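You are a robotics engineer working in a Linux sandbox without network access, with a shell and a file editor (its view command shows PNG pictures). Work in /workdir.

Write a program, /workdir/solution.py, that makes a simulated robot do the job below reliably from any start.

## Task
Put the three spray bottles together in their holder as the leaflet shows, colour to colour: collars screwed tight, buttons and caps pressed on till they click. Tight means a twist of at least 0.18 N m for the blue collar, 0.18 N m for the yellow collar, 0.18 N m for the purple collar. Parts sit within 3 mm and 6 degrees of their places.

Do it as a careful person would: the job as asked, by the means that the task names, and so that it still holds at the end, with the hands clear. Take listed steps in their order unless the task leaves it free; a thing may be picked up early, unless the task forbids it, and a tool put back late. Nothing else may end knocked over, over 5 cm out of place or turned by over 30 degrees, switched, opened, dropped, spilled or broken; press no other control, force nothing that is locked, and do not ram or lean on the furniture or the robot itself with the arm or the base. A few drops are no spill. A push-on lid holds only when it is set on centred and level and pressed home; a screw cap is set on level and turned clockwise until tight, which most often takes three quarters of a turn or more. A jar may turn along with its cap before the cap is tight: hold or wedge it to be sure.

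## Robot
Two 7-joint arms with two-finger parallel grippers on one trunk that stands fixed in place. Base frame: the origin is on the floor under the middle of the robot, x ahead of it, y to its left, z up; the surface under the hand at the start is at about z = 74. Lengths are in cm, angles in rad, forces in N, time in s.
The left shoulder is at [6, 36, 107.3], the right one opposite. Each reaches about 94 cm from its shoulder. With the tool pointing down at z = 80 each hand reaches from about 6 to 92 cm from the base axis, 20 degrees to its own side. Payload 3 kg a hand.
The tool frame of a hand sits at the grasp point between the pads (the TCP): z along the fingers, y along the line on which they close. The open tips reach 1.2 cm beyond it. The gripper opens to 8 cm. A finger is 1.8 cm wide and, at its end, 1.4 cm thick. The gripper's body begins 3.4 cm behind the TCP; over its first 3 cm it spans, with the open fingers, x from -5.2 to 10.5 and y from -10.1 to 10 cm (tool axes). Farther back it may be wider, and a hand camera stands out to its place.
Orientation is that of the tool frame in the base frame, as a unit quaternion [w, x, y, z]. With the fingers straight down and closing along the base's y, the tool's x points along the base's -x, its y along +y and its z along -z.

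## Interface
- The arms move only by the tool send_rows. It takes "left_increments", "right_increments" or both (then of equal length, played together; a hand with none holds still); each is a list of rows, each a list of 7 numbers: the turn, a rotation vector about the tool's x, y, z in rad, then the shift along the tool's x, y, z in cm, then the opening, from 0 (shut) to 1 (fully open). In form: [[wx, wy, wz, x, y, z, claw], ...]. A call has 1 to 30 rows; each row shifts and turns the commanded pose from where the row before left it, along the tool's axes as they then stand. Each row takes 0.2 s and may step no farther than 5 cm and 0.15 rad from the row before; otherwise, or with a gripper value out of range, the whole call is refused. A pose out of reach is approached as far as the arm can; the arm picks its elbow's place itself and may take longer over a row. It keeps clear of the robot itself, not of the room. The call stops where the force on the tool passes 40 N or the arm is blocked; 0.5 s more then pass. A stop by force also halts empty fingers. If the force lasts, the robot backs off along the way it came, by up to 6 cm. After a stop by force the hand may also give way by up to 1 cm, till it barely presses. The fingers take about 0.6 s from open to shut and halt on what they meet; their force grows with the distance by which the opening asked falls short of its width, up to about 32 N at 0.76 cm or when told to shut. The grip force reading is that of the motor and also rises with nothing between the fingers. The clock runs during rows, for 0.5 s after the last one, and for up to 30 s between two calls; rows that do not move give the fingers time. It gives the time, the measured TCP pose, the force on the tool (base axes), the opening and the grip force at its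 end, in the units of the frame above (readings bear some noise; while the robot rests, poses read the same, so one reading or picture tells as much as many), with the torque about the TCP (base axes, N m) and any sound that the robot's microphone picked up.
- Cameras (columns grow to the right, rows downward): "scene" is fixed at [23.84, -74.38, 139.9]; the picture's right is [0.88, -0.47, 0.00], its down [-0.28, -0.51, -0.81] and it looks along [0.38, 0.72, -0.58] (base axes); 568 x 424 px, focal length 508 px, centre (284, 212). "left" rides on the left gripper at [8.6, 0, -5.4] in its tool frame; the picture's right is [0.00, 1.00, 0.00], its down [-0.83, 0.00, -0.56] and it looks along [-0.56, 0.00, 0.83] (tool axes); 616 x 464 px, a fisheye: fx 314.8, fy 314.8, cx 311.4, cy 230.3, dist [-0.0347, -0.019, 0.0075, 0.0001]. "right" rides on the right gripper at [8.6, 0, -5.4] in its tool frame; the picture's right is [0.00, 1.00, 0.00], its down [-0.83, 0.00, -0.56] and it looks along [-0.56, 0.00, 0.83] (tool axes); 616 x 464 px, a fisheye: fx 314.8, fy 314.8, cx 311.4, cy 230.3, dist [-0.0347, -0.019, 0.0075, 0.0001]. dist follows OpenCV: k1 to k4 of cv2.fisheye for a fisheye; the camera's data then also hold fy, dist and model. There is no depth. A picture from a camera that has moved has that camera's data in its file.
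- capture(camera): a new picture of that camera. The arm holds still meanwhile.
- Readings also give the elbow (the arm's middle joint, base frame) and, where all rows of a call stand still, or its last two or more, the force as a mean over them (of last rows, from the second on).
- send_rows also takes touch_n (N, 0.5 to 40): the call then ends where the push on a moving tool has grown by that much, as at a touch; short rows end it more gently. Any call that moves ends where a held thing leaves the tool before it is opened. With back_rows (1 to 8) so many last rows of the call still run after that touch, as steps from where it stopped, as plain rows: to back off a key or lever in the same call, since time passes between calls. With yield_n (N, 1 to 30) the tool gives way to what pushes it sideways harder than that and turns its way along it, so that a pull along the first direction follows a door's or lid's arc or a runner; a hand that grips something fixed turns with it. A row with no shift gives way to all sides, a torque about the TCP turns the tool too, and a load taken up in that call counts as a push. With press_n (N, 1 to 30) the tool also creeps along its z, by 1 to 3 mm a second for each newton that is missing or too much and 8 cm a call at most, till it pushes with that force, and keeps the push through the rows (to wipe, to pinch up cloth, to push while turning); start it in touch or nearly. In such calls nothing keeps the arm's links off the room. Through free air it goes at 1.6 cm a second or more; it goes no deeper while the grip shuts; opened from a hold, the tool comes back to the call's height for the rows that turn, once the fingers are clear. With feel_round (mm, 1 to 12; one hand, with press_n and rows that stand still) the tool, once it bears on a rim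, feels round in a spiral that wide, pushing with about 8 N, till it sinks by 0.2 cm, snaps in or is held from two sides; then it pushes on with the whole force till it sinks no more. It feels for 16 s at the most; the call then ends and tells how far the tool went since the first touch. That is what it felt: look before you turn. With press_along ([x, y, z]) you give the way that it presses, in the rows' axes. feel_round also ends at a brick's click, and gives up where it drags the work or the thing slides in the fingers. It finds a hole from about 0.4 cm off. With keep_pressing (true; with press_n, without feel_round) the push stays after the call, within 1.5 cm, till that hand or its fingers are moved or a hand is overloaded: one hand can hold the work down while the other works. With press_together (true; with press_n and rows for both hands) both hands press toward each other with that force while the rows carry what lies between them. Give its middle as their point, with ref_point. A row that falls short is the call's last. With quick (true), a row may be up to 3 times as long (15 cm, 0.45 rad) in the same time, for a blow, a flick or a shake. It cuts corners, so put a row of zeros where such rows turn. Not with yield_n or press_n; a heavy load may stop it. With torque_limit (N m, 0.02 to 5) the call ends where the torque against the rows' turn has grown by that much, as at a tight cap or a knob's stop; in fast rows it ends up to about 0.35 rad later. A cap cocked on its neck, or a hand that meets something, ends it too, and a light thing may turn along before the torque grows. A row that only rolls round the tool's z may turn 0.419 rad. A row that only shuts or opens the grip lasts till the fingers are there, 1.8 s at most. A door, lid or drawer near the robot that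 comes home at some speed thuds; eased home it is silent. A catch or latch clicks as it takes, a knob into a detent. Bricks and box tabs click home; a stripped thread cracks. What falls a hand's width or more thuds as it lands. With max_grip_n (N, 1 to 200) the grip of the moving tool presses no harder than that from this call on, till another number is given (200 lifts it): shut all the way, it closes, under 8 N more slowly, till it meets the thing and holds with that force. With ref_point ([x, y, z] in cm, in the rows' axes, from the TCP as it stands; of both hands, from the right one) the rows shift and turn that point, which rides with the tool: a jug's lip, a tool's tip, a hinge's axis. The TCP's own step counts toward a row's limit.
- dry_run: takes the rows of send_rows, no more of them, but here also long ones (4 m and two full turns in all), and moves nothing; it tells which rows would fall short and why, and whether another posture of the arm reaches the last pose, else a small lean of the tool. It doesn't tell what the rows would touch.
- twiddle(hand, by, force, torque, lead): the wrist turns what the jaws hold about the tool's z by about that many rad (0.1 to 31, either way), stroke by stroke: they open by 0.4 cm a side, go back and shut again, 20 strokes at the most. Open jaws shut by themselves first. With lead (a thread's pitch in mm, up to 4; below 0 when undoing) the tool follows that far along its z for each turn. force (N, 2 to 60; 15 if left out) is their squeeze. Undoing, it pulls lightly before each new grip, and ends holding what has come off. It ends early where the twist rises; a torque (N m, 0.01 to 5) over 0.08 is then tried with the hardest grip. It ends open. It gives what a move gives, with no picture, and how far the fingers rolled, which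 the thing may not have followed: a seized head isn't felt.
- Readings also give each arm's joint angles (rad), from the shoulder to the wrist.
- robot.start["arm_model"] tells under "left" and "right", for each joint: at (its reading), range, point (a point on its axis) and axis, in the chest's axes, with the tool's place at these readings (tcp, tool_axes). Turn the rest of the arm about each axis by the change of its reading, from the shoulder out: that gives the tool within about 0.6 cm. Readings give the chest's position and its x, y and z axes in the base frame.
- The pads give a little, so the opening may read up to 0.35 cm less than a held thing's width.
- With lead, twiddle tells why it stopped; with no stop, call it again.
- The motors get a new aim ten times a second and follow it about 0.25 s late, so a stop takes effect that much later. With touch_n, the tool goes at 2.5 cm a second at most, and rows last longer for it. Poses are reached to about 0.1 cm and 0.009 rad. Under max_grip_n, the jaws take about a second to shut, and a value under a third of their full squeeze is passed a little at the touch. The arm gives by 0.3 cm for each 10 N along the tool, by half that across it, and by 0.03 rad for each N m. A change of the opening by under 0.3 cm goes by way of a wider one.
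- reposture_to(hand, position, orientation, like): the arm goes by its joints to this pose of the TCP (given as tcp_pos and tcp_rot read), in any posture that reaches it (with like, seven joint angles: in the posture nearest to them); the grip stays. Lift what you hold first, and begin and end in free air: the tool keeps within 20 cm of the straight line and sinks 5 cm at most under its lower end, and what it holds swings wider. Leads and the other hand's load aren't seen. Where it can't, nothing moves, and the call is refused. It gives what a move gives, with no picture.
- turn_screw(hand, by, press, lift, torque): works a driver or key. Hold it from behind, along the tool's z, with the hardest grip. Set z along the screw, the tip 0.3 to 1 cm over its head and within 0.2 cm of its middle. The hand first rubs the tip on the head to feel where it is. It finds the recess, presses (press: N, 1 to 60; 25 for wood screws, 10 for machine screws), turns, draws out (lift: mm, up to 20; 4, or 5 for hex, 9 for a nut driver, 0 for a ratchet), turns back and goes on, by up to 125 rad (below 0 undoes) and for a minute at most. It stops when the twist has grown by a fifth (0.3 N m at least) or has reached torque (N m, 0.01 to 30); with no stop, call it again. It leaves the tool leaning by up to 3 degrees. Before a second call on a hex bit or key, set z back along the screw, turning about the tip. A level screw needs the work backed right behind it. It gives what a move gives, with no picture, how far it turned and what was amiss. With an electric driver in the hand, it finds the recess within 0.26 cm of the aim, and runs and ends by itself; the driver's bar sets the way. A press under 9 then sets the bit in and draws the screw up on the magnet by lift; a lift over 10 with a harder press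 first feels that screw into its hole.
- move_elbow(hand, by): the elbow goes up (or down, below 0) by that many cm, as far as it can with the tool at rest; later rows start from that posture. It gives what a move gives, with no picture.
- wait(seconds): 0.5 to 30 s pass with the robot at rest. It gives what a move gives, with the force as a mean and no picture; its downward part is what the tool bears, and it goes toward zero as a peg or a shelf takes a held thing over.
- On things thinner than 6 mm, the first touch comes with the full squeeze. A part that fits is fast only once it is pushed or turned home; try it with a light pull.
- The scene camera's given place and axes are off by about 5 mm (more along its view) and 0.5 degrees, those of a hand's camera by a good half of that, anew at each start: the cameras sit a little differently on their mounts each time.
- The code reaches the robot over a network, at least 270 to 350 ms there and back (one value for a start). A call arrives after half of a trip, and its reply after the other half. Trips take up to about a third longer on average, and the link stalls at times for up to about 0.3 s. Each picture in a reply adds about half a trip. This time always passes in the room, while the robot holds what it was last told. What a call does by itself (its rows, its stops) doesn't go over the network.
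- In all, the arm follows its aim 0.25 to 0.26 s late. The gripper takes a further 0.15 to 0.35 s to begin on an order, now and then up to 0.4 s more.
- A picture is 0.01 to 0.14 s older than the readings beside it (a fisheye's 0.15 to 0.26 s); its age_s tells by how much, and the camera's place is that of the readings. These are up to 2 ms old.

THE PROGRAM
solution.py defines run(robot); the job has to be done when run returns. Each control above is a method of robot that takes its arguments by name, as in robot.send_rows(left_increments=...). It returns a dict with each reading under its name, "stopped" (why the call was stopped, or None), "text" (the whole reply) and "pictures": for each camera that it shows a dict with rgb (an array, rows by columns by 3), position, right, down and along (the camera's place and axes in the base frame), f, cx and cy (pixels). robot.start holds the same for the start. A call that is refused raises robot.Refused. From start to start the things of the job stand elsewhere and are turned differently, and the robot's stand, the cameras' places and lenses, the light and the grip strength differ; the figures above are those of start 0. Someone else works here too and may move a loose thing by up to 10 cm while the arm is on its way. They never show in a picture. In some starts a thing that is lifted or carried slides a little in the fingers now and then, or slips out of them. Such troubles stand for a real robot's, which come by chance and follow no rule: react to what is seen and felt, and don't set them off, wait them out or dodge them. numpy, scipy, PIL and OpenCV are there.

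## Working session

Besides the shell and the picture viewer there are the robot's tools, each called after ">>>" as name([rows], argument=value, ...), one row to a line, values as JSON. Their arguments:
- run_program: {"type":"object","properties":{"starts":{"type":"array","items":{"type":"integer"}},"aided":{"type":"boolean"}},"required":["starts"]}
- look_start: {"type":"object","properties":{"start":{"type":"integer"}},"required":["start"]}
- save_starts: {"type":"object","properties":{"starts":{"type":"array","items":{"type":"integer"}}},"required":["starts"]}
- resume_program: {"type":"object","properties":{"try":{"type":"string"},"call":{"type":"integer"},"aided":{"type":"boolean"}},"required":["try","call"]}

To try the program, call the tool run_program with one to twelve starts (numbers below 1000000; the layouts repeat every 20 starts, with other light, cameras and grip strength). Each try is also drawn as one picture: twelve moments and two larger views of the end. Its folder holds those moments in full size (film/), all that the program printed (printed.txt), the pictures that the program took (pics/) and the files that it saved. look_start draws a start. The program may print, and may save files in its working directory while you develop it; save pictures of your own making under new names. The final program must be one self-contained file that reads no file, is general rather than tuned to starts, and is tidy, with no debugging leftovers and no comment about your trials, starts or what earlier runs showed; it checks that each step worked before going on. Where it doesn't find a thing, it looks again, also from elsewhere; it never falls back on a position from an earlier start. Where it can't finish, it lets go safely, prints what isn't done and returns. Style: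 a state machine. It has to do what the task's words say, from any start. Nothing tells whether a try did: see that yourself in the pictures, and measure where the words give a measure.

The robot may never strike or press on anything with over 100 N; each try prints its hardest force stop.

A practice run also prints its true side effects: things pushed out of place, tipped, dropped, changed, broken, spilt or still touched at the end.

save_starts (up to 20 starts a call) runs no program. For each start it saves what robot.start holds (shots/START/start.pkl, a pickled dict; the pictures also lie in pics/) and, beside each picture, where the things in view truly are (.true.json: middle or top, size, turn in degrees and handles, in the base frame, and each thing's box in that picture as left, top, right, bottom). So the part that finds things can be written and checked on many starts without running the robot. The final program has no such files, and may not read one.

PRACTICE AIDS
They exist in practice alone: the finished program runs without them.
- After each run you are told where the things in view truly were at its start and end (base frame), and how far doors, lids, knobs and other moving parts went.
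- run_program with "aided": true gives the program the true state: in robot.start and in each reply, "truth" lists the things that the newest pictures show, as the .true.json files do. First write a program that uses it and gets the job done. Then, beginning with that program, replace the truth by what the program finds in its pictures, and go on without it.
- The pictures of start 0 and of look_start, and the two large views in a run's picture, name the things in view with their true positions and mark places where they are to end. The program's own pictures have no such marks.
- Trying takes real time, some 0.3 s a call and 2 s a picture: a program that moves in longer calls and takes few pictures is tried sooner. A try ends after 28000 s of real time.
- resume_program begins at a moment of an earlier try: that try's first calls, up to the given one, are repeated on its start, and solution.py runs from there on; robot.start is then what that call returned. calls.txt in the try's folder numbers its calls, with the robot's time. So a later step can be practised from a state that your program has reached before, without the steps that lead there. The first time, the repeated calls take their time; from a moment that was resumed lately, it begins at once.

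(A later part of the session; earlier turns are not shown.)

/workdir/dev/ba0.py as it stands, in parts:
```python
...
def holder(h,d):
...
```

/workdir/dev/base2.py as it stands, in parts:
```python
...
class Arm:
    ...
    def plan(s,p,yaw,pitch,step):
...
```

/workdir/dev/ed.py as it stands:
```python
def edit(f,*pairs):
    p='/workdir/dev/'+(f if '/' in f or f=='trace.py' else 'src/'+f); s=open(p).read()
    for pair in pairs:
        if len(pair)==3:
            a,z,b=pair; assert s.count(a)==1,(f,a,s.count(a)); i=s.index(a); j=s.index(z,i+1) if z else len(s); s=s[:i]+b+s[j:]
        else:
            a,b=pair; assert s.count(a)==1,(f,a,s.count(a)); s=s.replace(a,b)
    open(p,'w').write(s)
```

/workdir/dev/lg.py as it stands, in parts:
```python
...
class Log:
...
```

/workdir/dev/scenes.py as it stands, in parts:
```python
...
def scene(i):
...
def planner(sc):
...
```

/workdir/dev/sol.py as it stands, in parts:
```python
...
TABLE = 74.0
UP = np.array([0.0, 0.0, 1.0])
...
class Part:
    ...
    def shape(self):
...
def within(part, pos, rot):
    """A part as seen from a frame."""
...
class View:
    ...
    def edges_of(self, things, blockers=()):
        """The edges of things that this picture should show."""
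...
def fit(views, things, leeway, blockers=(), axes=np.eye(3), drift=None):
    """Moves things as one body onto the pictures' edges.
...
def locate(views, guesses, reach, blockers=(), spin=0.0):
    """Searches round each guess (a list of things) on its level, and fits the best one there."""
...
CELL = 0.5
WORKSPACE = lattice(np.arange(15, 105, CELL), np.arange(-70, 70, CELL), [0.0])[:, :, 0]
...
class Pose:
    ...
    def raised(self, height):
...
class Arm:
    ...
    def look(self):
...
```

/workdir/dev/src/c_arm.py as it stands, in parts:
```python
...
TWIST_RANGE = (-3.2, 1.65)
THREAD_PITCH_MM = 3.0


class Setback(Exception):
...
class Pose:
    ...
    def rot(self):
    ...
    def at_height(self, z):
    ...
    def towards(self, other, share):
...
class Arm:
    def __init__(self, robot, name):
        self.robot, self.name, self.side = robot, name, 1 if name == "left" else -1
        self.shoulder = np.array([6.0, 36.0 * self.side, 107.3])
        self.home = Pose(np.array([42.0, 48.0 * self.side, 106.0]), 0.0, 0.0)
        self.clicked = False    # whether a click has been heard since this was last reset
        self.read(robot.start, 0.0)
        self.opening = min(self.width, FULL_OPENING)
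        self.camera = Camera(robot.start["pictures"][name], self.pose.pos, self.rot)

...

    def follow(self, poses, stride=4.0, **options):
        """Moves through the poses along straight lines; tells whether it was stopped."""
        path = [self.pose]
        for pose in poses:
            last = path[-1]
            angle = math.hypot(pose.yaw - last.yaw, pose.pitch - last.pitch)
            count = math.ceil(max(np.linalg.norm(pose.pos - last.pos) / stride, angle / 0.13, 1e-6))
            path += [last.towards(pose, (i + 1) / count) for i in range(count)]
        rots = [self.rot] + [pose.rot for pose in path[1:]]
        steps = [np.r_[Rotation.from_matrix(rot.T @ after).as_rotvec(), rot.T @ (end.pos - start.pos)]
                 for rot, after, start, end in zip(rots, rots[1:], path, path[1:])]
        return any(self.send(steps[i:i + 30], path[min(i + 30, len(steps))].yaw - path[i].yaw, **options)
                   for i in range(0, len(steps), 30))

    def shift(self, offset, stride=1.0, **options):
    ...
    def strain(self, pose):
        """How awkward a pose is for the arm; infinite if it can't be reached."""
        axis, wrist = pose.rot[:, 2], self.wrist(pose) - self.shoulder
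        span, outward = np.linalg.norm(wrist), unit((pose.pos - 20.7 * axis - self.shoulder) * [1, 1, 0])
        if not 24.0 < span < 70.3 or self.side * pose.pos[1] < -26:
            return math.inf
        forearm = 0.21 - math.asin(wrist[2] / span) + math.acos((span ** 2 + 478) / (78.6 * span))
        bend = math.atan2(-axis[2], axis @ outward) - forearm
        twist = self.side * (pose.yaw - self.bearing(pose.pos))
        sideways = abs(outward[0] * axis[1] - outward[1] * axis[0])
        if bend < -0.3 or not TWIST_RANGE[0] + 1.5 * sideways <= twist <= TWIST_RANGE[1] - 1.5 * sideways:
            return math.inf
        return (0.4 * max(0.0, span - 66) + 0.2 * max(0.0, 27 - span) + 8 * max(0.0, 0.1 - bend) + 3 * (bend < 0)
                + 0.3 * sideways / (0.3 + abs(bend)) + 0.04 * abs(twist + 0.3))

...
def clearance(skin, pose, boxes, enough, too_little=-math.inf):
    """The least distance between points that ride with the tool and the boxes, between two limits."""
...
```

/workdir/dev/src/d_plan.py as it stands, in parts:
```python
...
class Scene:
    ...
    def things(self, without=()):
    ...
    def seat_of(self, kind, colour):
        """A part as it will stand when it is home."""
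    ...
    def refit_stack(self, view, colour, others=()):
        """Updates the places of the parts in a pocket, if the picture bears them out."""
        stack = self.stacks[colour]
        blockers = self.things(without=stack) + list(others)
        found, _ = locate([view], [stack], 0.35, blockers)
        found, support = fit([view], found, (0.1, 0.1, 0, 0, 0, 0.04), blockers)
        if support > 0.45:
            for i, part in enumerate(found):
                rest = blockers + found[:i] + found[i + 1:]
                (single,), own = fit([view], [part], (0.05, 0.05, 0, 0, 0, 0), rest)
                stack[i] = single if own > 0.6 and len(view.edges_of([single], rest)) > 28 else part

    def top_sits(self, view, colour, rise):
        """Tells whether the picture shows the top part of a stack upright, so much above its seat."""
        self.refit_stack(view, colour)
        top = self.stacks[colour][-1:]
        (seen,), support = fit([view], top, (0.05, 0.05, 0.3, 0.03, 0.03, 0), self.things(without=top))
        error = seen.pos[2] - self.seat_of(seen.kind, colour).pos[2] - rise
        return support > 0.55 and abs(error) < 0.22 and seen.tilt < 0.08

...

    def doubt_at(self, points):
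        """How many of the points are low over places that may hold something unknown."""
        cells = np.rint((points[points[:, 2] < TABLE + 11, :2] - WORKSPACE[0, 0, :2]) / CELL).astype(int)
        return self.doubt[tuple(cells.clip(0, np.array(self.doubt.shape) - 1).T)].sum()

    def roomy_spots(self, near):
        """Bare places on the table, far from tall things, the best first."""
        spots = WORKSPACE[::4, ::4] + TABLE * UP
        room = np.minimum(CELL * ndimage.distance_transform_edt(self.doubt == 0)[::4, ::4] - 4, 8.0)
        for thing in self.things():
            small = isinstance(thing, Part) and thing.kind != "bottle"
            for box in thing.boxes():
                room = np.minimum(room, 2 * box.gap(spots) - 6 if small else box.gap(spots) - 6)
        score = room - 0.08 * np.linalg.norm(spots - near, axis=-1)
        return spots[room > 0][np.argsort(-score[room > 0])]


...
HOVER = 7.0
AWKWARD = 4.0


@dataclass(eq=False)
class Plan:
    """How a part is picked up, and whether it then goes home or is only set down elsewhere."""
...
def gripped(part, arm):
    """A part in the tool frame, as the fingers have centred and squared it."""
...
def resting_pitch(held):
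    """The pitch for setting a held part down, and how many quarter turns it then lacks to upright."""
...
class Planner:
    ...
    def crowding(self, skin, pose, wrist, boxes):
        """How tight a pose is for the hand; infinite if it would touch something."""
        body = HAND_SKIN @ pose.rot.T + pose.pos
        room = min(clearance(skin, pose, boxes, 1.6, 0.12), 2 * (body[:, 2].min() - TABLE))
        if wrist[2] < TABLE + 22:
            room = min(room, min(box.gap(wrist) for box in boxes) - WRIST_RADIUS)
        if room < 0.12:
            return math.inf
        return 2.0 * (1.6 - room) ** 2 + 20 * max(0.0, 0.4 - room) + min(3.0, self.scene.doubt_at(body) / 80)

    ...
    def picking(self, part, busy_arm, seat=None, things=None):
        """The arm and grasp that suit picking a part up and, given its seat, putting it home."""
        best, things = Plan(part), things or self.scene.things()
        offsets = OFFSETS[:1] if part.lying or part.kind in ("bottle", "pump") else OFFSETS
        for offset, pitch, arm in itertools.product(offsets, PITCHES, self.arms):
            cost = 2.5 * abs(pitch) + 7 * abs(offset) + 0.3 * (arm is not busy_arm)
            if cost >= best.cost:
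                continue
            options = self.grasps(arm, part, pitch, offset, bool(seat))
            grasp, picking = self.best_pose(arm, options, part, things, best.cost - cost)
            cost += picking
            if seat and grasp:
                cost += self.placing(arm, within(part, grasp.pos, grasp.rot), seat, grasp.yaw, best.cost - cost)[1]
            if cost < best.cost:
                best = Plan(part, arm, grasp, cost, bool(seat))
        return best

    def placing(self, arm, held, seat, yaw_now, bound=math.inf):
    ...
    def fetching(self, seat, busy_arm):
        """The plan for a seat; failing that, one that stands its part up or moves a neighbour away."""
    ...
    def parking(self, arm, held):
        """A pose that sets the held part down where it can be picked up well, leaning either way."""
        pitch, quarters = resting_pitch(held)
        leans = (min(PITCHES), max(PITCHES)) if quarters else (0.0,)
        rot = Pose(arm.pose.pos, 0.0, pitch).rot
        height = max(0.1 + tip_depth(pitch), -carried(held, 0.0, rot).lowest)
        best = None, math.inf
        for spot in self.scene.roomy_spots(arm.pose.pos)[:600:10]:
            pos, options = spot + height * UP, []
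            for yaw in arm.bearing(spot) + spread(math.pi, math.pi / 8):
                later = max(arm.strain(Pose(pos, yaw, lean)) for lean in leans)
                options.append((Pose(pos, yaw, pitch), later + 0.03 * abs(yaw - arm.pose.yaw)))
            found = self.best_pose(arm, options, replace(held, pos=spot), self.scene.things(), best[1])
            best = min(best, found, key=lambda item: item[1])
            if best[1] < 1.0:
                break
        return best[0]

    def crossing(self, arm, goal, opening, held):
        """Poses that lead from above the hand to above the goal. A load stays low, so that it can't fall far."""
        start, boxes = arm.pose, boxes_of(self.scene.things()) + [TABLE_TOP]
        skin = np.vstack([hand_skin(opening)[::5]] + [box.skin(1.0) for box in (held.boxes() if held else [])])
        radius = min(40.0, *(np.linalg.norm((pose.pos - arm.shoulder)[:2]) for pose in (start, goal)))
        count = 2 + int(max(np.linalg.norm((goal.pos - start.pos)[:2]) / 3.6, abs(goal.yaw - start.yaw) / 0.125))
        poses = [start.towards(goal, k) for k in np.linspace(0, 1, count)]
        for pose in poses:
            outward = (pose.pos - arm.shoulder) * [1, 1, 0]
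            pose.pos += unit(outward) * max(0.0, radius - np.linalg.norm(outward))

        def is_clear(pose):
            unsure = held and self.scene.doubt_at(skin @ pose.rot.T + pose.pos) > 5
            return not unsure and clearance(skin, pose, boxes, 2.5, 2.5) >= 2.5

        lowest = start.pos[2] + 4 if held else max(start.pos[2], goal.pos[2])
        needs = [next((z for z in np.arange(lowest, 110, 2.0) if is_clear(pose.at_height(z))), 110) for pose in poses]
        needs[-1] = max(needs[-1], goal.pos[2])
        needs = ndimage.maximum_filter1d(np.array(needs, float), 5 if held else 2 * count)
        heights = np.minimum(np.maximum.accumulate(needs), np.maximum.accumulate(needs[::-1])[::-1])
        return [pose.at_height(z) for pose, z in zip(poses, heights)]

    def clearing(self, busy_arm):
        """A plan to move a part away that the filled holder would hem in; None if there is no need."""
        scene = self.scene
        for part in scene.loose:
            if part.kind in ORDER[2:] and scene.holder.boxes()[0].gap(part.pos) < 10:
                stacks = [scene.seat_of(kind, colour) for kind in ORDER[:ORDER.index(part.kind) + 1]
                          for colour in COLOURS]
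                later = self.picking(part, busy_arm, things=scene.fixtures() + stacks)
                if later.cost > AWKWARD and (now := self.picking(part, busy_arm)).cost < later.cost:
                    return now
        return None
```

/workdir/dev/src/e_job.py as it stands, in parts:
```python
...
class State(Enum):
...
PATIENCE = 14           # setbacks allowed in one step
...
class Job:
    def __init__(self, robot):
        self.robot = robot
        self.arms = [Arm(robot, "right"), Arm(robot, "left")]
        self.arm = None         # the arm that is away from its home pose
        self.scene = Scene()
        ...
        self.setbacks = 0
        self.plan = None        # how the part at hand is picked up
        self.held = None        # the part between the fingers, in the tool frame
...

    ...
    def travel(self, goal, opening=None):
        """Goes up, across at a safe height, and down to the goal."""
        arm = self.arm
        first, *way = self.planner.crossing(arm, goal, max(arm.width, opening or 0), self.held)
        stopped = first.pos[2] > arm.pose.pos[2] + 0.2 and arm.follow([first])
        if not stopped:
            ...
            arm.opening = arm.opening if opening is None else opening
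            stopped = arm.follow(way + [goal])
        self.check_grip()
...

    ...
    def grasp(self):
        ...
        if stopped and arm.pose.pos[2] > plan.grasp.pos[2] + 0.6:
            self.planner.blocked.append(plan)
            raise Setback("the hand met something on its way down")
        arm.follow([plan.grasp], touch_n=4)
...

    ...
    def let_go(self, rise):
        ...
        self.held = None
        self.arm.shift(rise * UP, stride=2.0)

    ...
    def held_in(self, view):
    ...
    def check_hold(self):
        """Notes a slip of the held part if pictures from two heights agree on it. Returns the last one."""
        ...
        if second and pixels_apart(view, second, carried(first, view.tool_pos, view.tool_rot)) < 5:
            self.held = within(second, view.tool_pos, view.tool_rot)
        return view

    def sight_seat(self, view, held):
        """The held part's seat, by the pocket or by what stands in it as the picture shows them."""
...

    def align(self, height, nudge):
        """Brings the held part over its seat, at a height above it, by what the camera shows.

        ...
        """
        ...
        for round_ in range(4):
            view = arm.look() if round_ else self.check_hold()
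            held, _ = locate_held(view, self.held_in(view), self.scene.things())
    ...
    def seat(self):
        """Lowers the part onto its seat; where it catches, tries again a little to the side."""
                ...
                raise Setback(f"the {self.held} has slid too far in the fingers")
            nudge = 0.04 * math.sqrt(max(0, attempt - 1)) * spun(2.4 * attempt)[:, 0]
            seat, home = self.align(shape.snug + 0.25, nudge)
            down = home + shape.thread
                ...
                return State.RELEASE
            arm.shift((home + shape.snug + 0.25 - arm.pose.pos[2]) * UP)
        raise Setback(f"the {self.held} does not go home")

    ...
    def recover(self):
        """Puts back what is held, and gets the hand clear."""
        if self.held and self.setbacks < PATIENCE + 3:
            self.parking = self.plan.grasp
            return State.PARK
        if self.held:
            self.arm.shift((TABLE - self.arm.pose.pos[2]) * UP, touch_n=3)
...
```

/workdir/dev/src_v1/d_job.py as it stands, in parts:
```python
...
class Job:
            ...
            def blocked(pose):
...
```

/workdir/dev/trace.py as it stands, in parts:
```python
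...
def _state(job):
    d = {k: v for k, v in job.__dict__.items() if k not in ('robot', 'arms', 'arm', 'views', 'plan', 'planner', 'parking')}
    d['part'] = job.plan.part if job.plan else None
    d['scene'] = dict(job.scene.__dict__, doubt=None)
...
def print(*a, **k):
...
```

View /workdir/runs/024_start107/film.png

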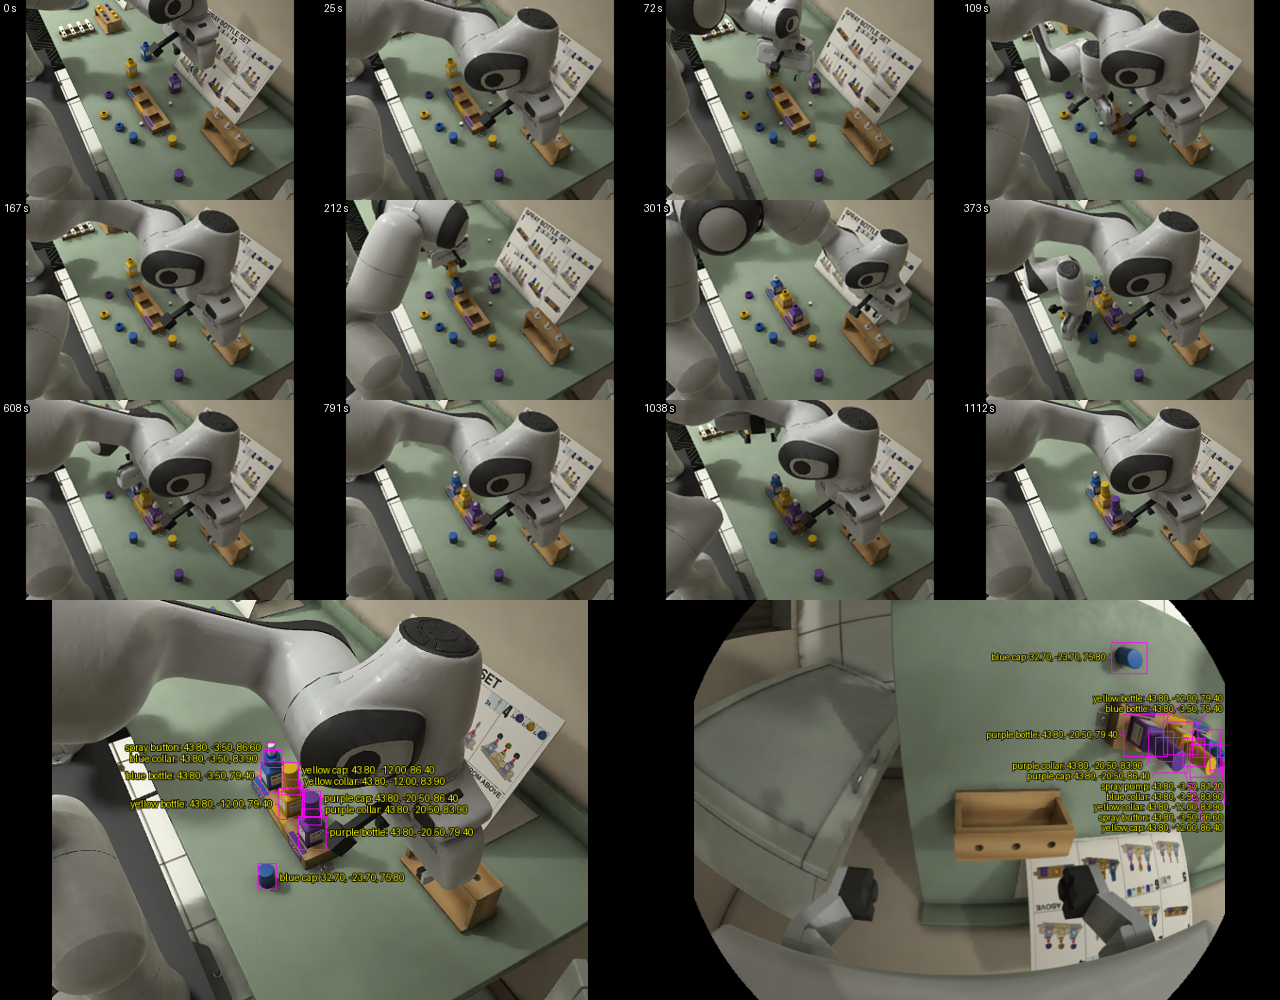

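```bash
cd /workdir; cat > /tmp/e1.py <<'E'
import sys; sys.path.insert(0,'/workdir/dev')
from ed import edit
edit('c_arm.py',
('np.array([42.0, 48.0 * self.side, 106.0])','np.array([42.0, 52.0 * self.side, 106.0])'),
('''        if not 24.0 < span < 70.3 or self.side * pose.pos[1] < -26:
''','''        across = -self.side * pose.pos[1]
        if not 24.0 < span < 70.3 or across > 26:
'''),
('''0.04 * abs(twist + 0.3))''','''0.04 * abs(twist + 0.3) + 0.05 * max(0.0, across - 15))'''))
edit('d_plan.py',
('''        """Updates the places of the parts in a pocket, if the picture bears them out."""''','''    def top_sits''',
'''        """Updates the places of the parts in a pocket, within their play, if the picture bears them out."""
        stack, pocket = self.stacks[colour], self.holder.pocket(colour)
        blockers = self.things(without=stack) + list(others)
        found, _ = locate([view], [stack], 0.25, blockers)
        found, support = fit([view], found, (0.1, 0.1, 0, 0, 0, 0.04), blockers)
        for i, part in enumerate(found if support > 0.6 else ()):
            rest = blockers + found[:i] + found[i + 1:]
            (single,), own = fit([view], [part], (0.05, 0.05, 0, 0, 0, 0), rest)
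            part = single if own > 0.6 and len(view.edges_of([single], rest)) > 28 else part
            if np.linalg.norm((part.pos - pocket)[:2]) < 0.3:
                stack[i] = part

'''),
('''    def doubt_at(self, points):''','''    def roomy_spots''','''    def doubts_under(self, points):
        """For those of the points that are low, the doubt about the place under them."""
        cells = np.rint((points[points[:, 2] < TABLE + 11, :2] - WORKSPACE[0, 0, :2]) / CELL).astype(int)
        return self.doubt[tuple(cells.clip(0, np.array(self.doubt.shape) - 1).T)]

'''),
('self.scene.doubt_at(body) / 80','self.scene.doubts_under(body).sum() / 80'),
('''            if cost >= best.cost:
                continue
''','''            hides_seat = seat and part.kind in ("collar", "cap") and pitch > 0.55
            if cost >= best.cost or hides_seat:
                continue
'''),
('''        count = 2 + int(max(np''','''        for pose in poses:
            outward''','''        stride, margin = (CARRYING_STRIDE, 2.0) if held else (STRIDE, 2.5)
        length = max(np.linalg.norm((goal.pos - start.pos)[:2]), abs(goal.yaw - start.yaw) * STRIDE / TURN_STRIDE)
        poses = [start.towards(goal, k) for k in np.linspace(0, 1, 2 + int(1.1 * length / stride))]
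'''),
('''            unsure = held and''','''    def clearing''','''            unsure = held and (self.scene.doubts_under(skin @ pose.rot.T + pose.pos) > 0.5).sum() > 5
            return not unsure and clearance(skin, pose, boxes, margin, margin) >= margin

        levels = np.arange(start.pos[2] + margin if held else max(start.pos[2], goal.pos[2]), CEILING, 1.0)
        needs = [next((z for z in levels if is_clear(pose.at_height(z))), CEILING) for pose in poses]
        needs[-1] = max(needs[-1], goal.pos[2])
        needs = ndimage.maximum_filter1d(needs, 3 if held else 2 * len(poses))
        heights = np.minimum(np.maximum.accumulate(needs), np.maximum.accumulate(needs[::-1])[::-1])
        return [pose.at_height(z) for pose, z in zip(poses, heights)]

'''),
('AWKWARD = 4.0\n','AWKWARD = 4.0\nCEILING = 110.0\n'))
edit('c_arm.py',
('THREAD_PITCH_MM = 3.0\n','THREAD_PITCH_MM = 3.0\nSTRIDE, CARRYING_STRIDE, TURN_STRIDE = 4.0, 1.5, 0.13      # per row\n'),
('def follow(self, poses, stride=4.0,','def follow(self, poses, stride=STRIDE,'),
('angle / 0.13,','angle / TURN_STRIDE,'))
edit('e_job.py',
('''        arm = self.arm
        first, *way''','''        arm, stride = self.arm, CARRYING_STRIDE if self.held else STRIDE
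        first, *way'''),
('arm.follow([first])','arm.follow([first], stride)'),
('arm.follow(way + [goal])','arm.follow(way + [goal], stride)'),
('''        self.arm.shift(rise * UP, stride=2.0)''','''        self.arm.shift(min(rise, max(0.0, 104 - self.arm.pose.pos[2])) * UP, stride=2.0)'''),
('''            arm.shift((home + shape.snug + 0.25 - arm.pose.pos[2]) * UP)
''','''            arm.shift(max(0.4, home + shape.snug + 0.25 - arm.pose.pos[2]) * UP)
'''),
('''            self.held = within(second, view.tool_pos, view.tool_rot)
''','''            self.held = within(second, view.tool_pos, view.tool_rot)
            if second.tilt > 0.2:
                raise Swung(f"the {second} has swung in the fingers")
'''),
('''        if self.held and self.setbacks < PATIENCE + 3:
            self.parking = self.plan.grasp
            return State.PARK
''','''        self.planner.blocked.append(self.plan)
        if self.held and self.setbacks < PATIENCE + 3:
            self.parking = self.planner.parking(self.arm, self.held) or self.plan.grasp
            return State.PARK
'''),
('''            self.planner.blocked.append(plan)
''',''))
E
python3 /tmp/e1.py; grep -n "Swung\|blocked" dev/src/*.py
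```

```text
dev/src/d_plan.py:180:        self.blocked = []       # plans whose way down was blocked
dev/src/d_plan.py:230:                               and abs(plan.grasp.pitch - pitch) < 0.25 for plan in self.blocked)
dev/src/e_job.py:334:                raise Swung(f"the {second} has swung in the fingers")
dev/src/e_job.py:464:        self.planner.blocked.append(self.plan)
```

```bash
cd /workdir; cat > /tmp/e1.py <<'E'
import sys; sys.path.insert(0,'/workdir/dev')
from ed import edit
edit('d_plan.py',('# plans whose way down was blocked','# plans that have failed'),('self.blocked = [] ','self.failed = []  '),('in self.blocked)','in self.failed)'))
edit('e_job.py',
('''            if second.tilt > 0.2:
                raise Swung(f"the {second} has swung in the fingers")
''',''),
('self.planner.blocked.append','self.planner.failed.append'),
('self.plan = None        #','self.plan = Plan(None)  #'),
('def align(self, height, nudge):','def align(self, view, height, nudge):'),
('arm.look() if round_ else self.check_hold()','arm.look() if round_ else view'),
('''            nudge = 0.04 *''','''            view = self.check_hold()
            if self.held_in(view).tilt > 0.2 and self.setbacks < PATIENCE:
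                self.setbacks += 1
                return State.CARRY
            nudge = 0.04 *'''),
('self.align(shape.snug + 0.25, nudge)','self.align(view, shape.snug + 0.25, nudge)'),
('''            self.parking = self.planner.parking(self.arm, self.held) or self.plan.grasp
            return State.PARK
''','''            self.parking = self.planner.parking(self.arm, self.held) or self.plan.grasp
            return State.PARK
'''))
edit('d_plan.py',('''        pitch, quarters = resting_pitch(held)
        leans =''','''        if held.kind == "pump":
            return None
        pitch, quarters = resting_pitch(held)
        leans ='''),
('''"""A pose that sets the held part down where it can be picked up well, leaning either way."""''',
 '''"""A pose that sets the held part down where it can be picked up well; None if it can't stand."""'''))
edit('trace.py',("job.plan.part if job.plan else None","job.plan.part"))
E
python3 /tmp/e1.py && dev/build.sh trace && cat > /tmp/t3.py <<'E'
import sys,time; sys.path.insert(0,'/workdir/dev')
from lg import *
class A(Arm):
    def __init__(s,name,cam):
        s.name=name; s.side=1 if name=='left' else -1; s.shoulder=np.array([6.0,36.0*s.side,107.3]); s.camera=cam
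L=Log('024_start108'); arms={n:A(n,c) for n,c in L.cams.items()}
for i in range(len(L)):
    if L.L[i]['tag']=='approach':
        v=L[i]; sc=v.scene; pl=Planner(sc,list(arms.values())); seat=sc.seat_of(*v.job['steps'][0]); plan=pl.fetching(seat,None)
        if not plan.homeward or not plan.arm: continue
        arm=plan.arm; arm.pose=plan.grasp; arm.rot=plan.grasp.rot; sc.loose.remove(plan.part); held=gripped(plan.part,arm)
        goal,_=pl.placing(arm,held,seat,plan.grasp.yaw); t=time.time(); way=pl.crossing(arm,goal.raised(seat.shape.entry+2),held.shape.width,held)
        print(plan.part,plan.part.pos[:2],f'{time.time()-t:.2f}s',[round(p.pos[2]-plan.grasp.pos[2]) for p in way])
E
python3 /tmp/t3.py
```

```text
blue bottle [59.35 -8.1 ] 0.02s [3, 3, 3, 5, 6, 6, 6, 6, 6, 6, 6, 6, 6, 6, 6]
yellow bottle [60.02  5.19] 0.03s [3, 3, 3, 3, 3, 5, 5, 6, 6, 6, 6, 6, 9, 9, 9, 8, 6, 6, 6, 6, 6, 6]
purple bottle [47.76 25.9 ] 0.10s [3, 3, 3, 3, 3, 3, 3, 3, 3, 3, 3, 4, 5, 6, 9, 12, 12, 13, 13, 13, 13, 13, 13, 13, 13, 13, 13, 13, 13, 13, 13, 13, 13, 13, 13, 13, 13, 12, 12, 9, 6, 6]
pump [ 52.51 -24.44] 0.04s [11, 11, 11, 11, 11, 11, 11, 11, 11, 11, 11, 11, 11, 11, 11, 11, 11, 11, 11, 11, 11, 11, 11, 11]
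pump [ 50.47 -29.55] 0.06s [11, 11, 11, 11, 11, 11, 11, 11, 11, 11, 11, 11, 11, 11, 11, 11, 11, 11, 11, 11, 11, 11]
pump [ 48.43 -34.65] 0.03s [11, 11, 11, 11, 11, 11, 11, 11, 11, 11, 11, 11, 11, 11, 11, 11, 11, 11, 11]
blue collar [37.18 -4.59] 0.04s [4, 5, 9, 10, 10, 10, 11, 13, 15, 15, 15, 15, 15]
yellow collar [29.18 -5.09] 0.05s [2, 2, 2, 2, 6, 9, 10, 10, 10, 11, 13, 15, 15, 15, 15, 15]
purple collar [33.29  5.27] 0.06s [2, 4, 7, 8, 8, 9, 9, 10, 10, 11, 12, 12, 12, 14, 15, 15, 15, 15]
button [ 57.9  -14.88] 0.15s [4, 4, 7, 7, 7, 8, 10, 10, 10, 10, 10, 10, 10, 10, 10, 10, 10, 11, 12, 13, 13, 14, 14, 14, 14, 14, 14, 14, 14, 14, 14, 14, 14, 14, 14, 15, 15, 15, 15, 15, 15]
button [ 38.49 -21.18] 0.05s [7, 7, 7, 8, 9, 10, 12, 14, 15, 15, 15, 15]
blue cap [ 39.24 -38.05] 0.12s [5, 5, 5, 5, 5, 5, 5, 6, 6, 6, 6, 6, 6, 6, 6, 6, 7, 9, 12, 14, 15, 15, 15, 15, 15, 15, 15, 15, 15, 15, 15, 16, 16, 16, 16]
purple cap [ 38.95 -13.31] 0.05s [3, 6, 9, 12, 15, 16, 16, 16, 16]
```

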